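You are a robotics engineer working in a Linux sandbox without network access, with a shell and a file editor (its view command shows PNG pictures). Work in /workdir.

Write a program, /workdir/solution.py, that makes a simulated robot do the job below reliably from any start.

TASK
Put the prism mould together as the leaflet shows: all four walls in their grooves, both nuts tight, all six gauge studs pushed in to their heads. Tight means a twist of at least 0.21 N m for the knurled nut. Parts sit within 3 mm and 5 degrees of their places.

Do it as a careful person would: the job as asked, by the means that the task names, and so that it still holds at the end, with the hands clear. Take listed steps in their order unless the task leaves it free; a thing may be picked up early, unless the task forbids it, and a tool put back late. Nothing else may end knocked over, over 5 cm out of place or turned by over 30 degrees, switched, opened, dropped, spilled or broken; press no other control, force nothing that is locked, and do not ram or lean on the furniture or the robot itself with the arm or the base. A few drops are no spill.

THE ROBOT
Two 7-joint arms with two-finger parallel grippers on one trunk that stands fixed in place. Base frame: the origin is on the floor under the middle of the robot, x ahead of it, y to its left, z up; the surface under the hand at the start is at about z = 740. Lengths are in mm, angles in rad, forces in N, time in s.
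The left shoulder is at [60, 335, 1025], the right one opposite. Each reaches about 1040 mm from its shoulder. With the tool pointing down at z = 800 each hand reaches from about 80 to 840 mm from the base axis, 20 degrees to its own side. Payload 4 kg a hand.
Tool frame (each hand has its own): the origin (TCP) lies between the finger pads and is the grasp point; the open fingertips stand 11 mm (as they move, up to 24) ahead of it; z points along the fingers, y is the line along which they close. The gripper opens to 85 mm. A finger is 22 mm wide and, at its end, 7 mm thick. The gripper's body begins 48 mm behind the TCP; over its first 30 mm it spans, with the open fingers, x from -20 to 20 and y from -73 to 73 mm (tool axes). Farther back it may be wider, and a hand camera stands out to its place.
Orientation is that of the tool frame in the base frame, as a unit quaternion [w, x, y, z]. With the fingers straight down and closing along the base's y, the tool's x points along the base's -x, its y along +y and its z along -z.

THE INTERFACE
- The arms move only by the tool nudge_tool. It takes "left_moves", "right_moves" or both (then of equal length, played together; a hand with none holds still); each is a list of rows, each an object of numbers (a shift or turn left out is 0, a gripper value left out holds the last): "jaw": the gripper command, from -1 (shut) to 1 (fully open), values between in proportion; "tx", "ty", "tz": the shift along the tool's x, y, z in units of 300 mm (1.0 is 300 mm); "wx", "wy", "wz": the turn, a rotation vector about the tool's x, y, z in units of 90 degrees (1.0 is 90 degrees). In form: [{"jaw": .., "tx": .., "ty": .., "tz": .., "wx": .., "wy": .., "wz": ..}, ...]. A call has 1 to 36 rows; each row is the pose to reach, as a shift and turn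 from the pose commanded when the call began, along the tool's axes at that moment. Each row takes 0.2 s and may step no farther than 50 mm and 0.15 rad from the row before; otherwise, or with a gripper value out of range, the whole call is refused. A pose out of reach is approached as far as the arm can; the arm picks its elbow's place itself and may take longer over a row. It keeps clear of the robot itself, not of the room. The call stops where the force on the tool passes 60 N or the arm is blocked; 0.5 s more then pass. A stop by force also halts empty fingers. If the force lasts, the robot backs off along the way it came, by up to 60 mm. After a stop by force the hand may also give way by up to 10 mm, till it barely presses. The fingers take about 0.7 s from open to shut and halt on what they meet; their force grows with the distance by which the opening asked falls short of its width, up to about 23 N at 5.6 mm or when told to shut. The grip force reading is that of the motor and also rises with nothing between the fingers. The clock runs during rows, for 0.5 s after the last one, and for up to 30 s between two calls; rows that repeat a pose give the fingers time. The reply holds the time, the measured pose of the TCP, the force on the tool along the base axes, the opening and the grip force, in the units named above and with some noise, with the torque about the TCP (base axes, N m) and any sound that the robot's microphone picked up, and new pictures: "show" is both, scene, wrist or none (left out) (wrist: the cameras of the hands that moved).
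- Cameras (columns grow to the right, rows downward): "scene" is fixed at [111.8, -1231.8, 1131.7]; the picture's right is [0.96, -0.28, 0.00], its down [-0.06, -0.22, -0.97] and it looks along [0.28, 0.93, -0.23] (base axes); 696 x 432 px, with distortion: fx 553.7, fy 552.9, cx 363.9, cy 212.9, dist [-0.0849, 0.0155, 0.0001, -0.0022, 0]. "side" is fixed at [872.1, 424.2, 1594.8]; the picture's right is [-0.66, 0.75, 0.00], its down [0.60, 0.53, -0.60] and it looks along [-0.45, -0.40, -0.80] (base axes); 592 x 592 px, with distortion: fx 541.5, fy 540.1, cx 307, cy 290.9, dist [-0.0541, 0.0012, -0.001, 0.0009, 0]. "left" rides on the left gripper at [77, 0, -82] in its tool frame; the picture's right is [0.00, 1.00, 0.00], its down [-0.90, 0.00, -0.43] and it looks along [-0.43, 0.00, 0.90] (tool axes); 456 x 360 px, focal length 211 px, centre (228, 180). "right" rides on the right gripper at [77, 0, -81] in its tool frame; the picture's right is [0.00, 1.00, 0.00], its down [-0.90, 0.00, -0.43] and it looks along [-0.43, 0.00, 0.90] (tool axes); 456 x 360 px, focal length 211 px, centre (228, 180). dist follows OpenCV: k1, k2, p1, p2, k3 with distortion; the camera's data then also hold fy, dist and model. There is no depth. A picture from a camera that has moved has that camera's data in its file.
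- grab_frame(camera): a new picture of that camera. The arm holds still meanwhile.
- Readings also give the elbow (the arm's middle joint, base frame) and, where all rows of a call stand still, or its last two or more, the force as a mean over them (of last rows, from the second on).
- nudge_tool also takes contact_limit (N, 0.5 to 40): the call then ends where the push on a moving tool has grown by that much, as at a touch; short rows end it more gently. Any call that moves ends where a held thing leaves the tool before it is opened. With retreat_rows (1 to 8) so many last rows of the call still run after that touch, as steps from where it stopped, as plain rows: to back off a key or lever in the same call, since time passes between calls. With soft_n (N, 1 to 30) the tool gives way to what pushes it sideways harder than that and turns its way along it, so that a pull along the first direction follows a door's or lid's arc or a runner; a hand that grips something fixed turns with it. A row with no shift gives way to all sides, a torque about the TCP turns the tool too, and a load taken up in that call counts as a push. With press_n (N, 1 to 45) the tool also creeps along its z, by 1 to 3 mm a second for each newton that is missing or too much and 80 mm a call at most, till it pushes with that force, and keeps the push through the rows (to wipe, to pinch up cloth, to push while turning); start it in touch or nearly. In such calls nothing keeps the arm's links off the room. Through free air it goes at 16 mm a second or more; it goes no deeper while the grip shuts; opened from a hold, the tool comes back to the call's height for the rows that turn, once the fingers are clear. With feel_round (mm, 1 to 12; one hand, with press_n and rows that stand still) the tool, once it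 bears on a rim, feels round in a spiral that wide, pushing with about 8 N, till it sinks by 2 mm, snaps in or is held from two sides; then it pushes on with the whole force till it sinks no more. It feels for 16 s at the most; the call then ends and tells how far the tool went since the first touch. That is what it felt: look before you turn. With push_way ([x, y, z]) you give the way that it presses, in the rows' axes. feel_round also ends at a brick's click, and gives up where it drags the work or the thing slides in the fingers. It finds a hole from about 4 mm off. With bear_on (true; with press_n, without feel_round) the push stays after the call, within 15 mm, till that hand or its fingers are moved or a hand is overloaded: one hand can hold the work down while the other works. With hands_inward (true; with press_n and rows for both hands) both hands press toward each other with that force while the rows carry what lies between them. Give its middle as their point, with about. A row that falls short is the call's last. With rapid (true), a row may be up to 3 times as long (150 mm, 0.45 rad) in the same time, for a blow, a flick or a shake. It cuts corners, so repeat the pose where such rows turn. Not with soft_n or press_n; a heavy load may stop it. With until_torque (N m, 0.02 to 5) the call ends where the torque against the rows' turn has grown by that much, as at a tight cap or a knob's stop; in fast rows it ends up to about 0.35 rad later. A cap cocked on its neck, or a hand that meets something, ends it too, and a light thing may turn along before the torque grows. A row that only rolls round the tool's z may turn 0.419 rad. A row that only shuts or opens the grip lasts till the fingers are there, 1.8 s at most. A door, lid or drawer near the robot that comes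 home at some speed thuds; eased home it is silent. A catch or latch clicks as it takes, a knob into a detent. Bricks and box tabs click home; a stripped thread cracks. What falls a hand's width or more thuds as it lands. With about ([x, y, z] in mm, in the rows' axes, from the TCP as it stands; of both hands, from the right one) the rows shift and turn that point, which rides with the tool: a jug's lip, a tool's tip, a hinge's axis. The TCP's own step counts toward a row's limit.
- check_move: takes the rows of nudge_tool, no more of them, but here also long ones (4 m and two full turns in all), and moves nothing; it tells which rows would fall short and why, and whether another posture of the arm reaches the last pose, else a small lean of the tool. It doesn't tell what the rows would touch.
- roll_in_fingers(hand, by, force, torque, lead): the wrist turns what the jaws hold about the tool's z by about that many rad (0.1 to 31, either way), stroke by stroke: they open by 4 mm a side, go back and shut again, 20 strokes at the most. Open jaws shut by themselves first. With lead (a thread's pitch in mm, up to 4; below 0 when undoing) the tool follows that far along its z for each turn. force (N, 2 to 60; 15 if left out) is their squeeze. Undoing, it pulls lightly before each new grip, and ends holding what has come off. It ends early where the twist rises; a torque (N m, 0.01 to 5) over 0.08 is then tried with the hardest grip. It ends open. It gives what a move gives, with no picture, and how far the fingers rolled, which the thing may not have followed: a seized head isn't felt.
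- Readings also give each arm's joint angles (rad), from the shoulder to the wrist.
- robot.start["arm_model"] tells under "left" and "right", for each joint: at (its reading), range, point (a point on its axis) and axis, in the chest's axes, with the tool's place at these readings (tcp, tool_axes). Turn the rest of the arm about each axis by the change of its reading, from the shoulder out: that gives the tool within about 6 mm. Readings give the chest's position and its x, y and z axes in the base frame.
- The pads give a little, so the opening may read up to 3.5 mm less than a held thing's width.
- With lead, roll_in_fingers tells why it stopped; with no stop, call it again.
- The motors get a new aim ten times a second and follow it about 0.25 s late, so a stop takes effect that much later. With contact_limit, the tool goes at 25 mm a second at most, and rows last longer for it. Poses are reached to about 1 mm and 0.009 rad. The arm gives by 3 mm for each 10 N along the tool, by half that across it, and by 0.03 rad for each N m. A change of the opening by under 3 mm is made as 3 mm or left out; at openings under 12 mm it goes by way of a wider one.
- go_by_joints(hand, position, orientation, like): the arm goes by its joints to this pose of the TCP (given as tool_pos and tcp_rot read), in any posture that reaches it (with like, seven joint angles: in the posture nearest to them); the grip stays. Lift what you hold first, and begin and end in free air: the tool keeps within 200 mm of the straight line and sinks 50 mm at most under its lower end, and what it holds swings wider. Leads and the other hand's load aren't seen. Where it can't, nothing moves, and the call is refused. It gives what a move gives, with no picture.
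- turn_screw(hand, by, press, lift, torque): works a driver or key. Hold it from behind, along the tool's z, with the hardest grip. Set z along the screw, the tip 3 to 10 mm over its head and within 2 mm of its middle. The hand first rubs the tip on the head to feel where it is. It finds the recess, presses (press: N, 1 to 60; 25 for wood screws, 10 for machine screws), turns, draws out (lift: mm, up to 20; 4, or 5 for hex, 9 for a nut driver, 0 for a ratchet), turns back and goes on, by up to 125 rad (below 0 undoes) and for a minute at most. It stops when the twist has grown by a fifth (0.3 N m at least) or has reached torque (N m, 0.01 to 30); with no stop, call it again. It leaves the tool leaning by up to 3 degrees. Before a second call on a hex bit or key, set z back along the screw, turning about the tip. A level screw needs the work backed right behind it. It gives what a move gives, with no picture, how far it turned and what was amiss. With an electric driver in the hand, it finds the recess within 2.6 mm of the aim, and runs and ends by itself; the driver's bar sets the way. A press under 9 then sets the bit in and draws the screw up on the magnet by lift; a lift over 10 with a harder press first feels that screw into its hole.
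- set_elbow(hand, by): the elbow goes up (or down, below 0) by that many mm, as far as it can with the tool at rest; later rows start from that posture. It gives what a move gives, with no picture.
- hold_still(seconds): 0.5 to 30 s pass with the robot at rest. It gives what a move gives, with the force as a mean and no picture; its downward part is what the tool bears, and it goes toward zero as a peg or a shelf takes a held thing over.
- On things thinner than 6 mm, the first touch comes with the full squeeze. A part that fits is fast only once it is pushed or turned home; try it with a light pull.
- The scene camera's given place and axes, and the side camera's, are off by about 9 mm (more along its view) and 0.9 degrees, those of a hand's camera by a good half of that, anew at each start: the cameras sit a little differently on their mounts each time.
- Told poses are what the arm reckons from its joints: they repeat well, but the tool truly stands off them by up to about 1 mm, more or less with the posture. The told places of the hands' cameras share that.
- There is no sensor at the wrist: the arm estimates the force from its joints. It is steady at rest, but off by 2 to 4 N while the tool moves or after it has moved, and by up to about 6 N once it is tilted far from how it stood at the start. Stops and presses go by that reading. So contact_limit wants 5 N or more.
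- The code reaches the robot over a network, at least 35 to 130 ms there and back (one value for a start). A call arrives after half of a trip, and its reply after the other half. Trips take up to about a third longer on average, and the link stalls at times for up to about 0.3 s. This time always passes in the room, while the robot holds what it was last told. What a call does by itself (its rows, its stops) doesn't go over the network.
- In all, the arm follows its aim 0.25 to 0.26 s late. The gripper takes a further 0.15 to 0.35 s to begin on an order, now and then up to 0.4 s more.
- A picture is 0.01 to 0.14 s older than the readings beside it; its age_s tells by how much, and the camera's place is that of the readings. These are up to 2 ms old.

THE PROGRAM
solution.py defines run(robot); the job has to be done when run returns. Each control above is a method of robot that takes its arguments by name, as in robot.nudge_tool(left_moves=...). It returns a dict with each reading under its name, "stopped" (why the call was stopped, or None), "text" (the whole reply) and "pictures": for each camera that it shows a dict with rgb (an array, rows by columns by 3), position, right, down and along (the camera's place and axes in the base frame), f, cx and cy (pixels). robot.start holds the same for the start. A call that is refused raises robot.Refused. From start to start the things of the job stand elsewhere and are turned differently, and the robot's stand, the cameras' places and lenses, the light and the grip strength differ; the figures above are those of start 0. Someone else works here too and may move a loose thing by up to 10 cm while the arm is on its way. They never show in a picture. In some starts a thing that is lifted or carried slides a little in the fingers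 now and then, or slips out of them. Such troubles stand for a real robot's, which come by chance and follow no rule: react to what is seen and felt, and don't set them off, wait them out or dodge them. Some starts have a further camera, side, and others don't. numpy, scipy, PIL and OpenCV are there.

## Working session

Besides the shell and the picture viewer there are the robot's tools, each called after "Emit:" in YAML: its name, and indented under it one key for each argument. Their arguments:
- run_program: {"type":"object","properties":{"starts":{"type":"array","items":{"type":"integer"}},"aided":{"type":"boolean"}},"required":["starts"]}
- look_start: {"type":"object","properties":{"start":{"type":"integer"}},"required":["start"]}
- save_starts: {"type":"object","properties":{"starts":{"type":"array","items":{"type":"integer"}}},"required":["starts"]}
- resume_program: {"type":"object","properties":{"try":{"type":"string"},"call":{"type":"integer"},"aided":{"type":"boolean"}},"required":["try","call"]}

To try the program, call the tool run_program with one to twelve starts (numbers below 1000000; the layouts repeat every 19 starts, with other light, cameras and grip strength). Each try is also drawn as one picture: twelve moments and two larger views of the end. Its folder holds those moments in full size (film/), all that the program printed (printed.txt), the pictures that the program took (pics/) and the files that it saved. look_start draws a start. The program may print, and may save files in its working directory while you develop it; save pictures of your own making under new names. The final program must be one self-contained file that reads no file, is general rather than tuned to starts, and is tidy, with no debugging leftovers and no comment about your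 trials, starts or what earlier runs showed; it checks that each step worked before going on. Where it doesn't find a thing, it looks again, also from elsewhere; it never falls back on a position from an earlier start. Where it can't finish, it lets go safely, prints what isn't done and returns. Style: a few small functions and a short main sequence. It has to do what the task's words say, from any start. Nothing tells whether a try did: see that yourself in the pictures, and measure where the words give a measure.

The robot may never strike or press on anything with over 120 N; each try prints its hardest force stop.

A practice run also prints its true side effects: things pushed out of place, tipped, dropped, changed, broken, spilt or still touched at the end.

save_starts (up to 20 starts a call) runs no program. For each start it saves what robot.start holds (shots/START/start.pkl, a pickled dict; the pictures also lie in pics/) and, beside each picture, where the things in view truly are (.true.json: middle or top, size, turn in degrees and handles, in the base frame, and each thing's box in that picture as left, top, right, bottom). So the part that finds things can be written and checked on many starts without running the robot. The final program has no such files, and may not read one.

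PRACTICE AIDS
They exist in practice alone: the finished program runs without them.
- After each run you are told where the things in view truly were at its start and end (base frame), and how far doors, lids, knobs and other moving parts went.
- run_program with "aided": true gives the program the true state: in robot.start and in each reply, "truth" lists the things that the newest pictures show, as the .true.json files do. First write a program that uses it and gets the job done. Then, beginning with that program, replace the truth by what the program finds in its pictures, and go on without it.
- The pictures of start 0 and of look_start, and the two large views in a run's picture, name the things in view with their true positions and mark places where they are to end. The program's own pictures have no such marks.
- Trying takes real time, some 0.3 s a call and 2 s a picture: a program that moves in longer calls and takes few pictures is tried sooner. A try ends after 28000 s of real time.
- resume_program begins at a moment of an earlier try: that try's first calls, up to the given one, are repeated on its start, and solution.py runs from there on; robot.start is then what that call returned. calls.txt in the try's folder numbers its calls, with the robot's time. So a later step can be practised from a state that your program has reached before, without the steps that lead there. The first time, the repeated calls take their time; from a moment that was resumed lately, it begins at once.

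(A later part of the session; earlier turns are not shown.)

View /workdir/view/a.png

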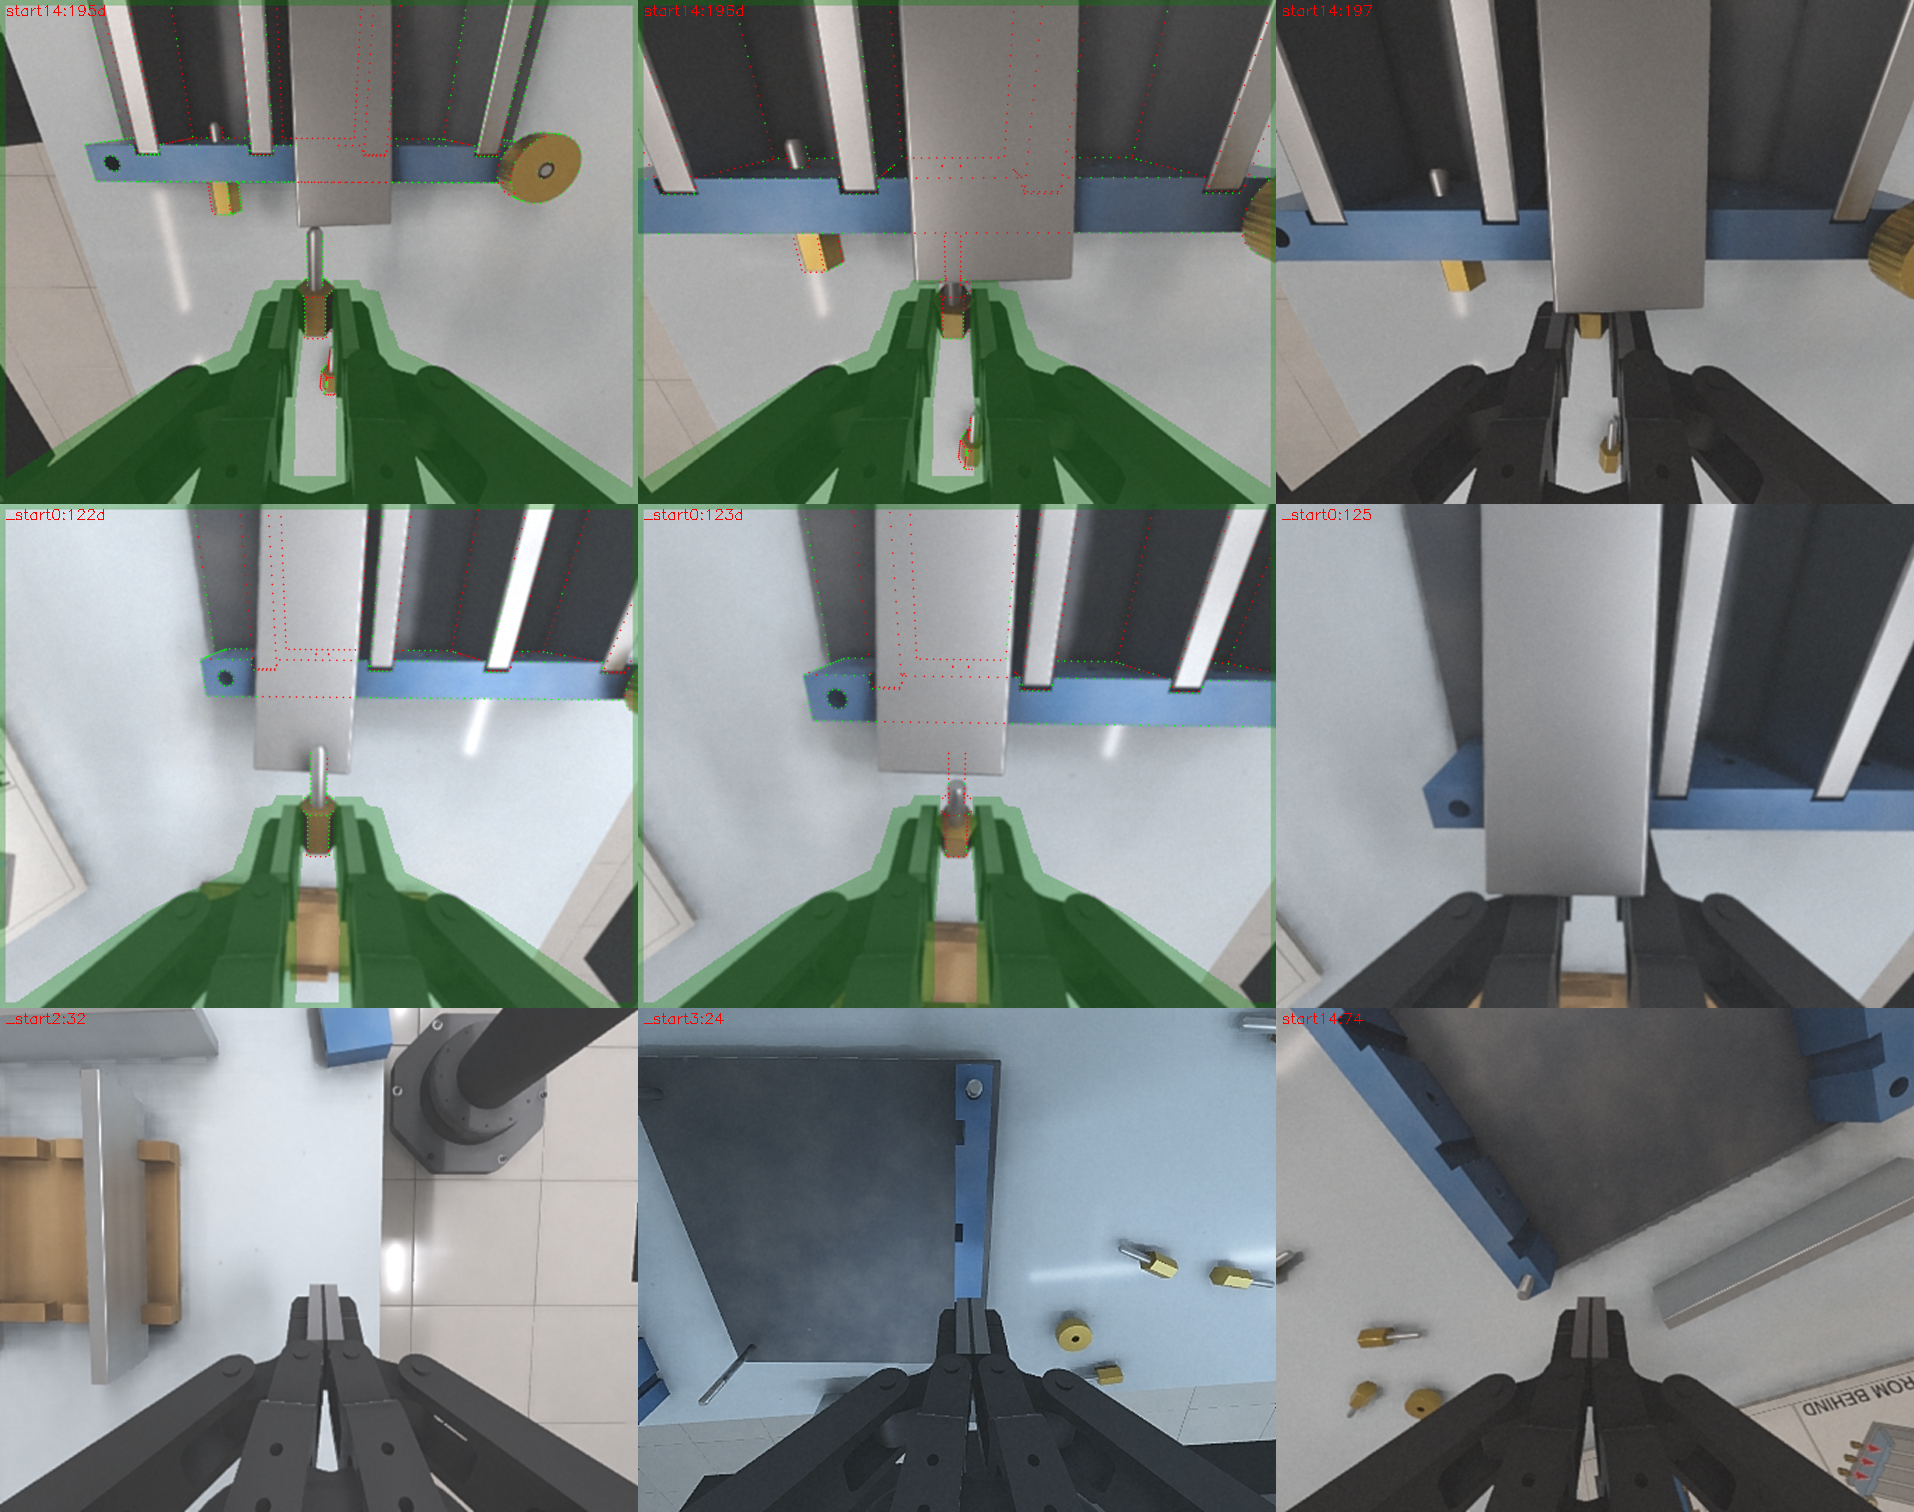

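```bash
cd /workdir && awk '($1>=206 && $1<=238) || ($1>=284 && $1<=315) || ($1>=392 && $1<=416) || ($1>=465 && $1<=520)' runs/012_start7/dbg.txt | grep -v " mould " | cut -c1-170
```

```text
 206  807.3   view 63 left
 206  807.3 seated 0.94 [-0.14 0.43 0.04 | -0.06 0.25 0.04] [0.04 0.04]
 206  807.3 plan wall 1.02 inf
 206  807.3 == wall left True [421.77 284.91 765.72] [-0. -0. -0.]
 209  813.1   view 64 left
 209  813.1 close look 0.89 [0.46 0.05 0.27 | 0.00 -0.00 0.07]
 212  819.3   > nudge_tool {'contact_limit': 10} [421.1 293.1 796.2] F [ 1.2 -2.6  0.1] M [ 0.77 -0.04 -0.07] 24.40 
 213  820.7 gripped 9.90 28.5 [0.25 -0.21 0.52 | 0.03 -0.20 -0.00]
 214  821.4   view 65 left
 214  821.4 held 0.76 [0.16 0.57 -0.01 | -0.00 -0.00 -0.06] 9.90 [ 0.7 -3.   1.2]
 219  831.0   view 66 left
 221  833.6   view 67 left
 223  835.7   view 68 left
 223  835.7 held 0.89 [-0.03 -0.12 -1.74 | 0.00 0.33 0.11] 9.90 [ 0.1 -2.1 -4.2]
 223  835.7    off [1.08 1.75 68.16 | 0.04 0.31 0.29] gap [68.57 67.75]
 224  837.9   > nudge_tool {'contact_limit': 10} [631.4  69.3 863.1] F [-0.3 -2.7 -5.9] M [ 0.7   0.   -0.27] 9.90 
 225  838.7   view 69 left
 225  838.7 held 0.82 [0.46 -0.02 1.18 | 0.00 -1.67 -0.01] 9.90 [-0.2 -2.6 -6.1]
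 225  838.7    off [0.27 1.45 59.51 | 0.01 -1.55 -0.06] gap [57.47 61.55]
 225  838.7 attempt 40 0.00
 226  842.5   > nudge_tool {'contact_limit': 10} [631.1  69.8 845.6] F [ 0.5 -3.2 -3.5] M [ 0.66  0.08 -0.45] 9.90 
 227  844.2   > nudge_tool {'contact_limit': 12} [630.2  70.2 840.2] F [-0.4 -1.4  2. ] M [ 0.35  0.05 -0.59] 9.90 
 228  845.0   view 70 left
 228  845.0 held 0.90 [-0.66 0.02 -1.20 | -0.00 2.43 -0.08] 9.90 [-0.7 -1.8  2. ]
 228  845.0    off [-0.44 0.65 35.78 | 0.21 2.89 -0.32] gap [39.58 31.97]
 228  845.0 attempt 40 1.50
 229  847.5   > nudge_tool {'contact_limit': 10} [630.6  70.5 845.6] F [ 0.3 -5.6 -5.6] M [ 0.54  0.19 -0.59] 9.90 
 230  854.0   > nudge_tool {'contact_limit': 12} [630.9  70.  840.4] F [-3.5 -2.7  3.1] M [ 0.46 -0.35 -0.46] 9.90 
 231  854.8   view 71 left
 231  854.8 held 0.86 [-0.27 0.02 -0.34 | -0.00 2.01 -0.06] 9.90 [-3.4 -2.8  2.8]
 231  854.8    off [-0.07 0.78 35.03 | -0.08 2.18 -0.30] gap [37.91 32.15]
 231  854.8 attempt 40 2.20
 232  857.6   > nudge_tool {'contact_limit': 10} [632.   70.4 845.7] F [ 0.9 -2.9 -5. ] M [ 0.23  0.31 -0.57] 9.90 
 233  864.3   > nudge_tool {'contact_limit': 12} [631.9  70.6 840.6] F [-3.3 -3.7  1.2] M [ 0.63 -0.37 -0.5 ] 9.90 
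 234  865.0   view 72 left
 234  865.0 held 0.86 [-0.60 0.00 0.03 | 0.00 1.48 -0.03] 9.90 [-3.2 -3.8  1.2]
 234  865.0    off [-0.58 0.68 35.19 | 0.17 1.74 -0.33] gap [37.48 32.9 ]
 234  865.0 attempt 40 3.00
 235  867.3   > nudge_tool {'contact_limit': 10} [632.   70.6 846.4] F [-1.3 -4.3 -5.6] M [ 0.74 -0.04 -0.6 ] 9.90 
 236  873.9   > nudge_tool {'contact_limit': 12} [632.4  70.2 841.5] F [-2.7 -3.6  1.6] M [ 1.09 -0.35 -0.72] 9.90 
 237  874.6   view 73 left
 237  874.6 held 0.82 [0.42 0.11 -0.03 | -0.00 0.80 -0.06] 9.90 [-3.  -3.7  1.5]
 237  874.6    off [0.12 1.10 36.02 | -0.16 1.12 -0.31] gap [37.49 34.55]
 238  878.8   > nudge_tool {'contact_limit': 25} [634.9  69.9 863.4] F [ 0.3 -2.  -4.7] M [ 0.65 -0.11 -0.58] 9.90 
 238  878.8 TROUBLE the wall does not find its way in
 286  975.8   view 85 left
 288  978.3   view 86 left
 290  980.4   view 87 left
 290  980.4 held 0.85 [-0.39 0.04 -1.66 | -0.00 0.16 0.08] 9.90 [ 0.5 -1.3 -3.2]
 290  980.4    off [0.81 0.17 67.92 | -0.07 0.14 0.11] gap [68.1  67.73]
 291  982.6   > nudge_tool {'contact_limit': 10} [631.5  68.5 862.5] F [ 0.  -2.1 -3.1] M [ 0.49 -0.11 -0.23] 9.90 
 292  983.4   view 88 left
 292  983.4 held 0.88 [0.07 0.03 -0.55 | -0.00 -0.32 0.01] 9.90 [ 0.  -2.4 -3.2]
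 292  983.4    off [-0.35 2.29 57.18 | -0.06 -0.21 0.11] gap [56.9  57.45]
 292  983.4 attempt 40 0.00
 293  986.9   > nudge_tool {'contact_limit': 10} [630.7  69.6 847.5] F [ 0.2 -2.7 -3.3] M [ 0.57 -0.04 -0.33] 9.90 
 294  988.7   > nudge_tool {'contact_limit': 12} [629.6  69.7 841.1] F [-2.1 -2.3 -1.1] M [ 0.82 -0.39 -0.42] 9.90 
 295  989.5   view 89 left
 295  989.5 held 0.89 [-0.18 0.01 0.02 | 0.00 1.15 -0.08] 9.90 [-2.2 -2.5 -0.9]
 295  989.5    off [0.36 0.73 35.64 | 0.08 1.64 -0.32] gap [37.81 33.48]
 295  989.5 attempt 40 1.50
 296  992.0   > nudge_tool {'contact_limit': 10} [631.6  69.8 847.4] F [ 0.9 -2.8 -5.5] M [ 0.46 -0.04 -0.38] 9.90 
 297  998.5   > nudge_tool {'contact_limit': 12} [630.6  70.3 841.6] F [-3.1 -1.   1.1] M [ 0.33 -0.31 -0.56] 9.90 
 298  999.3   view 90 left
 298  999.3 held 0.87 [-0.18 -0.00 0.21 | 0.00 1.27 -0.07] 9.90 [-2.5 -1.2  0.9]
 298  999.3    off [-0.12 0.58 35.97 | 0.05 1.46 -0.29] gap [37.91 34.04]
 298  999.3 attempt 40 2.20
 299 1001.8   > nudge_tool {'contact_limit': 10} [631.4  69.8 846.9] F [-0.8 -2.6 -4.6] M [ 0.56 -0.07 -0.47] 9.90 
 300 1008.3   > nudge_tool {'contact_limit': 12} [631.6  70.  842. ] F [-3.  -2.2  0.3] M [ 0.34 -0.33 -0.38] 9.90 
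 301 1009.1   view 91 left
 301 1009.1 held 0.85 [-0.12 -0.00 0.02 | 0.00 1.15 -0.02] 9.90 [-2.9 -1.9  0.2]
 301 1009.1    off [-0.21 0.58 36.32 | -0.12 1.35 -0.37] gap [38.1  34.54]
 301 1009.1 attempt 40 3.00
 302 1011.5   > nudge_tool {'contact_limit': 10} [632.4  70.1 846.4] F [-0.9 -4.6 -4.2] M [ 0.55 -0.16 -0.44] 9.90 
 303 1018.1   > nudge_tool {'contact_limit': 12} [631.6  70.3 840.3] F [-3.1 -4.3 -1.4] M [ 0.6  -0.25 -0.39] 9.90 
 304 1018.9   view 92 left
 304 1018.9 held 0.85 [-0.04 -0.00 0.22 | 0.00 -0.11 0.00] 9.90 [-3.2 -4.4 -1.4]
 304 1018.9    off [0.26 0.49 34.27 | -0.13 -0.12 -0.25] gap [34.11 34.42]
 305 1024.7   > nudge_tool {'contact_limit': 18} [632.6  71.  805.1] F [-2.1 -2.1  2.3] M [ 0.58 -0.04 -0.45] 9.90 
 306 1025.5   view 93 left
 306 1025.5 held 0.86 [-0.11 -0.08 0.08 | 0.00 0.32 -0.01] 9.90 [-0.8 -2.   3.9]
 306 1025.5    off [-0.62 0.04 -0.50 | -0.12 -0.02 -0.10] gap [-0.53 -0.47]
 311 1034.2   view 94 left
 313 1036.9   view 95 left
 315 1039.3   view 96 left
 315 1039.3 seated 0.96 [-0.50 0.06 -0.04 | 0.11 -0.19 -0.06] [-0.29  0.2 ]
 315 1039.3 plan wall 0.73 inf
 315 1039.3 == wall left True [471.64 288.14 765.98] [-0. -0. -0.]
 392 1183.0   view 121 left
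 392 1183.0 held 0.88 [0.08 0.66 -0.00 | -0.00 -0.00 0.02] 9.90 [-1.2 -2.5  2.6]
 397 1192.5   view 122 left
 399 1195.0   view 123 left
 401 1197.1   view 124 left
 401 1197.1 held 0.84 [-0.04 -0.22 -0.11 | 0.00 -0.19 0.15] 9.90 [ 1.4 -2.6 -4.8]
 401 1197.1    off [-0.17 -1.99 68.93 | 0.14 -0.26 0.23] gap [68.59 69.27]
 402 1199.6   > nudge_tool {'contact_limit': 10} [650.3 -75.8 860.7] F [ 0.3 -1.8 -3.9] M [ 0.72  0.   -0.27] 9.90 
 403 1200.3   view 125 left
 403 1200.3 held 0.79 [0.10 -0.02 0.10 | 0.00 0.15 0.02] 9.90 [ 0.  -2.8 -4. ]
 403 1200.3    off [-0.25 -2.33 58.56 | -0.27 0.39 -0.24] gap [59.07 58.05]
 403 1200.3 attempt 40 0.00
 404 1203.7   > nudge_tool {'contact_limit': 10} [650.8 -77.  845.7] F [-0.2 -1.7 -4.4] M [ 0.57  0.02 -0.34] 9.90 
 405 1205.4   > nudge_tool {'contact_limit': 12} [650.2 -78.2 841.2] F [-4.9  1.3  1.4] M [ 0.58 -0.31 -0.21] 9.90 
 406 1206.2   view 126 left
 406 1206.2 held 0.83 [0.05 -0.00 0.05 | -0.00 0.21 -0.02] 9.90 [-4.9  1.1  1.3]
 406 1206.2    off [0.15 -0.17 38.65 | -0.03 0.89 0.02] gap [39.82 37.48]
 406 1206.2 attempt 40 1.50
 407 1208.4   > nudge_tool {'contact_limit': 10} [650.9 -78.  841.9] F [-2.7 -0.6 -0.9] M [ 0.57 -0.05 -0.27] 9.90 
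 408 1214.9   > nudge_tool {'contact_limit': 12} [651.9 -76.5 836.9] F [-0.1 -3.5 -1.9] M [ 0.64 -0.38 -0.43] 9.90 
 409 1215.7   view 127 left
 409 1215.7 held 0.79 [-0.60 0.03 0.72 | -0.00 1.26 -0.08] 9.90 [-1.4 -2.8 -0.5]
 409 1215.7    off [-1.68 -0.99 34.78 | 0.02 1.57 -0.13] gap [36.86 32.71]
 409 1215.7 attempt 40 2.20
 410 1217.9   > nudge_tool {'contact_limit': 10} [652.4 -76.2 843.7] F [ 0.3 -2.8 -5.1] M [ 0.49 -0.22 -0.23] 9.90 
 411 1224.5   > nudge_tool {'contact_limit': 12} [649.9 -78.  837.6] F [-4.4 -1.2  0.6] M [ 0.74 -0.34 -0.37] 9.90 
 412 1225.2   view 128 left
 412 1225.2 held 0.81 [0.07 -0.12 0.20 | 0.00 1.41 -0.11] 9.90 [-4.3 -1.2  0.2]
 412 1225.2    off [1.14 -0.45 35.45 | 0.00 1.48 -0.34] gap [37.4  33.51]
 412 1225.2 attempt 40 3.00
 413 1227.7   > nudge_tool {'contact_limit': 10} [652.3 -76.7 843.3] F [ 0.4 -2.  -3. ] M [ 0.53  0.1  -0.19] 9.90 
 414 1234.3   > nudge_tool {'contact_limit': 12} [650.8 -77.7 838.1] F [-2.7 -0.8  1.1] M [ 0.67 -0.12 -0.44] 9.90 
 415 1235.0   view 129 left
 415 1235.0 held 0.85 [-0.07 -0.04 0.23 | 0.00 1.05 -0.14] 9.90 [-2.9 -1.1  0.9]
 415 1235.0    off [1.07 -0.46 35.90 | 0.05 1.27 -0.28] gap [37.58 34.22]
 416 1238.9   > nudge_tool {'contact_limit': 25} [652.8 -76.6 858.9] F [-1.  -2.1 -4.8] M [ 0.64 -0.1  -0.39] 9.90 
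 416 1238.9 TROUBLE the wall does not find its way in
 465 1354.4   view 140 right
 465 1354.4 held 0.89 [-0.56 0.07 -0.00 | -0.00 0.00 0.17] 9.90 [-2.3 -0.4  0.3]
 470 1363.5   view 141 right
 472 1366.0   view 142 right
 474 1368.2   view 143 right
 474 1368.2 held 0.80 [-0.10 -0.07 -0.38 | 0.00 0.12 -0.17] 9.90 [-1.3 -1.  -7.9]
 474 1368.2    off [-0.12 -2.35 67.96 | -0.03 0.68 -0.24] gap [68.86 67.06]
 475 1370.5   > nudge_tool {'contact_limit': 10} [652.7 -75.6 862.4] F [-1.5 -1.4 -5.2] M [ 0.03 -0.16  0.16] 9.90 
 476 1371.2   view 144 right
 476 1371.2 held 0.83 [-0.01 -0.05 0.08 | 0.00 0.08 -0.06] 9.90 [-1.5 -1.5 -5.2]
 476 1371.2    off [-0.29 -2.12 58.46 | -0.19 0.21 -0.30] gap [58.74 58.18]
 476 1371.2 attempt 40 0.00
 477 1374.8   > nudge_tool {'contact_limit': 10} [652.5 -77.4 846.4] F [-1.1 -1.4 -5.6] M [ 0.05 -0.01  0.22] 9.90 
 478 1376.6   > nudge_tool {'contact_limit': 12} [652.4 -77.1 840.8] F [-6.  -4.1 -2.3] M [ 0.31 -0.54  0.11] 9.90 
 479 1377.3   view 145 right
 479 1377.3 held 0.88 [-0.25 0.06 -1.24 | -0.00 1.12 -0.05] 9.90 [-6.  -3.9 -2.3]
 479 1377.3    off [-0.03 -0.31 35.07 | 0.24 1.29 -0.12] gap [36.76 33.37]
 479 1377.3 attempt 40 1.50
 480 1379.7   > nudge_tool {'contact_limit': 10} [653.9 -77.4 847.8] F [-1.5 -2.1 -6.5] M [ 0.09 -0.3  -0.13] 9.90 
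 481 1386.3   > nudge_tool {'contact_limit': 12} [652.2 -77.2 840.9] F [-2.4 -1.8 -1.5] M [-0.04 -0.26 -0.1 ] 9.90 
 482 1387.0   view 146 right
 482 1387.0 held 0.86 [-0.04 0.03 -0.63 | -0.00 0.26 0.00] 9.90 [-2.8 -1.8 -1.2]
 482 1387.0    off [0.30 -0.25 34.18 | 0.03 0.61 -0.28] gap [34.99 33.38]
 483 1391.2   > nudge_tool {'contact_limit': 18} [651.4 -77.  832.1] F [-2.1 -2.5 -1.1] M [0.07 0.04 0.01] 9.90 stopped in row 12 (right hand): the force on the tool chan
 484 1392.0   view 147 right
 484 1392.0 held 0.87 [-1.48 -0.04 -0.60 | 0.00 4.27 0.10] 9.90 [-4.1 -2.9 -0.4]
 484 1392.0    off [0.01 -0.60 24.86 | 0.25 4.35 -0.20] gap [30.59 19.13]
 489 1400.5   view 148 right
 491 1403.3   view 149 right
 493 1405.7   view 150 right
 493 1405.7 seated 0.88 [0.88 -0.73 27.22 | 1.75 8.48 -0.20] [38.37 16.07]
 496 1411.5   > nudge_tool {'contact_limit': 10} [720.4 -65.5 862.7] F [-0.5 -1.6 -2.4] M [ 0.09 -0.07 -0.08] 0.00 
 497 1416.0   > nudge_tool {'contact_limit': 30} [721.3 -65.3 857.1] F [-0.4  0.6  0.4] M [-0.2   0.    0.03] 0.00 stopped in row 19 (right hand): the force on the tool c
 502 1421.8   view 151 right
 504 1424.6   view 152 right
 506 1426.9   view 153 right
 506 1426.9 seated 0.44 [0.37 -2.11 2.39 | 0.44 1.66 0.23] [4.57 0.2 ]
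 509 1432.8   > nudge_tool {'contact_limit': 10} [722.2 -64.7 857.3] F [-2.  -0.7  1.1] M [-0.14 -0.18  0.04] 0.00 stopped in row 4 (right hand): the force on the tool ch
 514 1438.9   view 154 right
 516 1441.6   view 155 right
 518 1444.1   view 156 right
 518 1444.1 seated 0.52 [0.39 -2.21 1.59 | 0.17 2.43 -0.15] [ 4.8  -1.62]
```

```bash
cd /workdir && ls runs/002_start0 runs/002_start0/pics | head -80; ls view
```

```text
runs/002_start0:
base0.pkl
base1.pkl
calls.txt
film
film.png
jaw-0.5.pkl
jaw-0.8.pkl
jaw-1.pkl
jaw0.5.pkl
jaw0.pkl
leaf0.pkl
leaf1.pkl
leaf2.pkl
leaf3.pkl
leaf4.pkl
nut1.pkl
pics
plate1.pkl
plate2.pkl
printed.txt
solution.py
studs0.pkl
studs1.pkl

runs/002_start0/pics:
000_left.json
000_left.png
000_right.json
000_right.png
000_scene.json
000_scene.png
000_side.json
000_side.png
003_left.json
003_left.png
006_left.json
006_left.png
008_left.json
008_left.png
010_left.json
010_left.png
013_left.json
013_left.png
015_left.json
015_left.png
017_left.json
017_left.png
020_left.json
020_left.png
022_left.json
022_left.png
026_right.json
026_right.png
028_right.json
028_right.png
031_right.json
031_right.png
034_right.json
034_right.png
037_right.json
037_right.png
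039_right.json
039_right.png
041_right.json
041_right.png
044_right.json
044_right.png
a.png
b.png
c.png
fit_base0.png
fit_base1.png
fit_base2.png
fit_base3.png
fit_base4.png
fit_base5.png
fit_hand0.png
fit_nut1.png
fit_pinA0.png
fit_pinA1.png
fit_pinB0.png
fit_pinB1.png
fit_plate0.png
fit_plate1.png
fit_plate2.png
fit_plate3.png
fit_plate4.png
fit_plate5.png
fit_stud0.png
fit_stud1.png
fit_stud2.png
truth.txt
```

```bash
cd /workdir && python3 - <<'E'
import cv2,numpy as np
ims=[cv2.resize(cv2.imread(f'runs/002_start0/pics/{n}_left.png'),None,fx=2.1,fy=2.1,interpolation=cv2.INTER_CUBIC) for n in('003','006','008','010')]
cv2.imwrite('view/a.png',np.vstack([np.hstack(ims[:2]),np.hstack(ims[2:])]))
E
```

```text
(no output)
```

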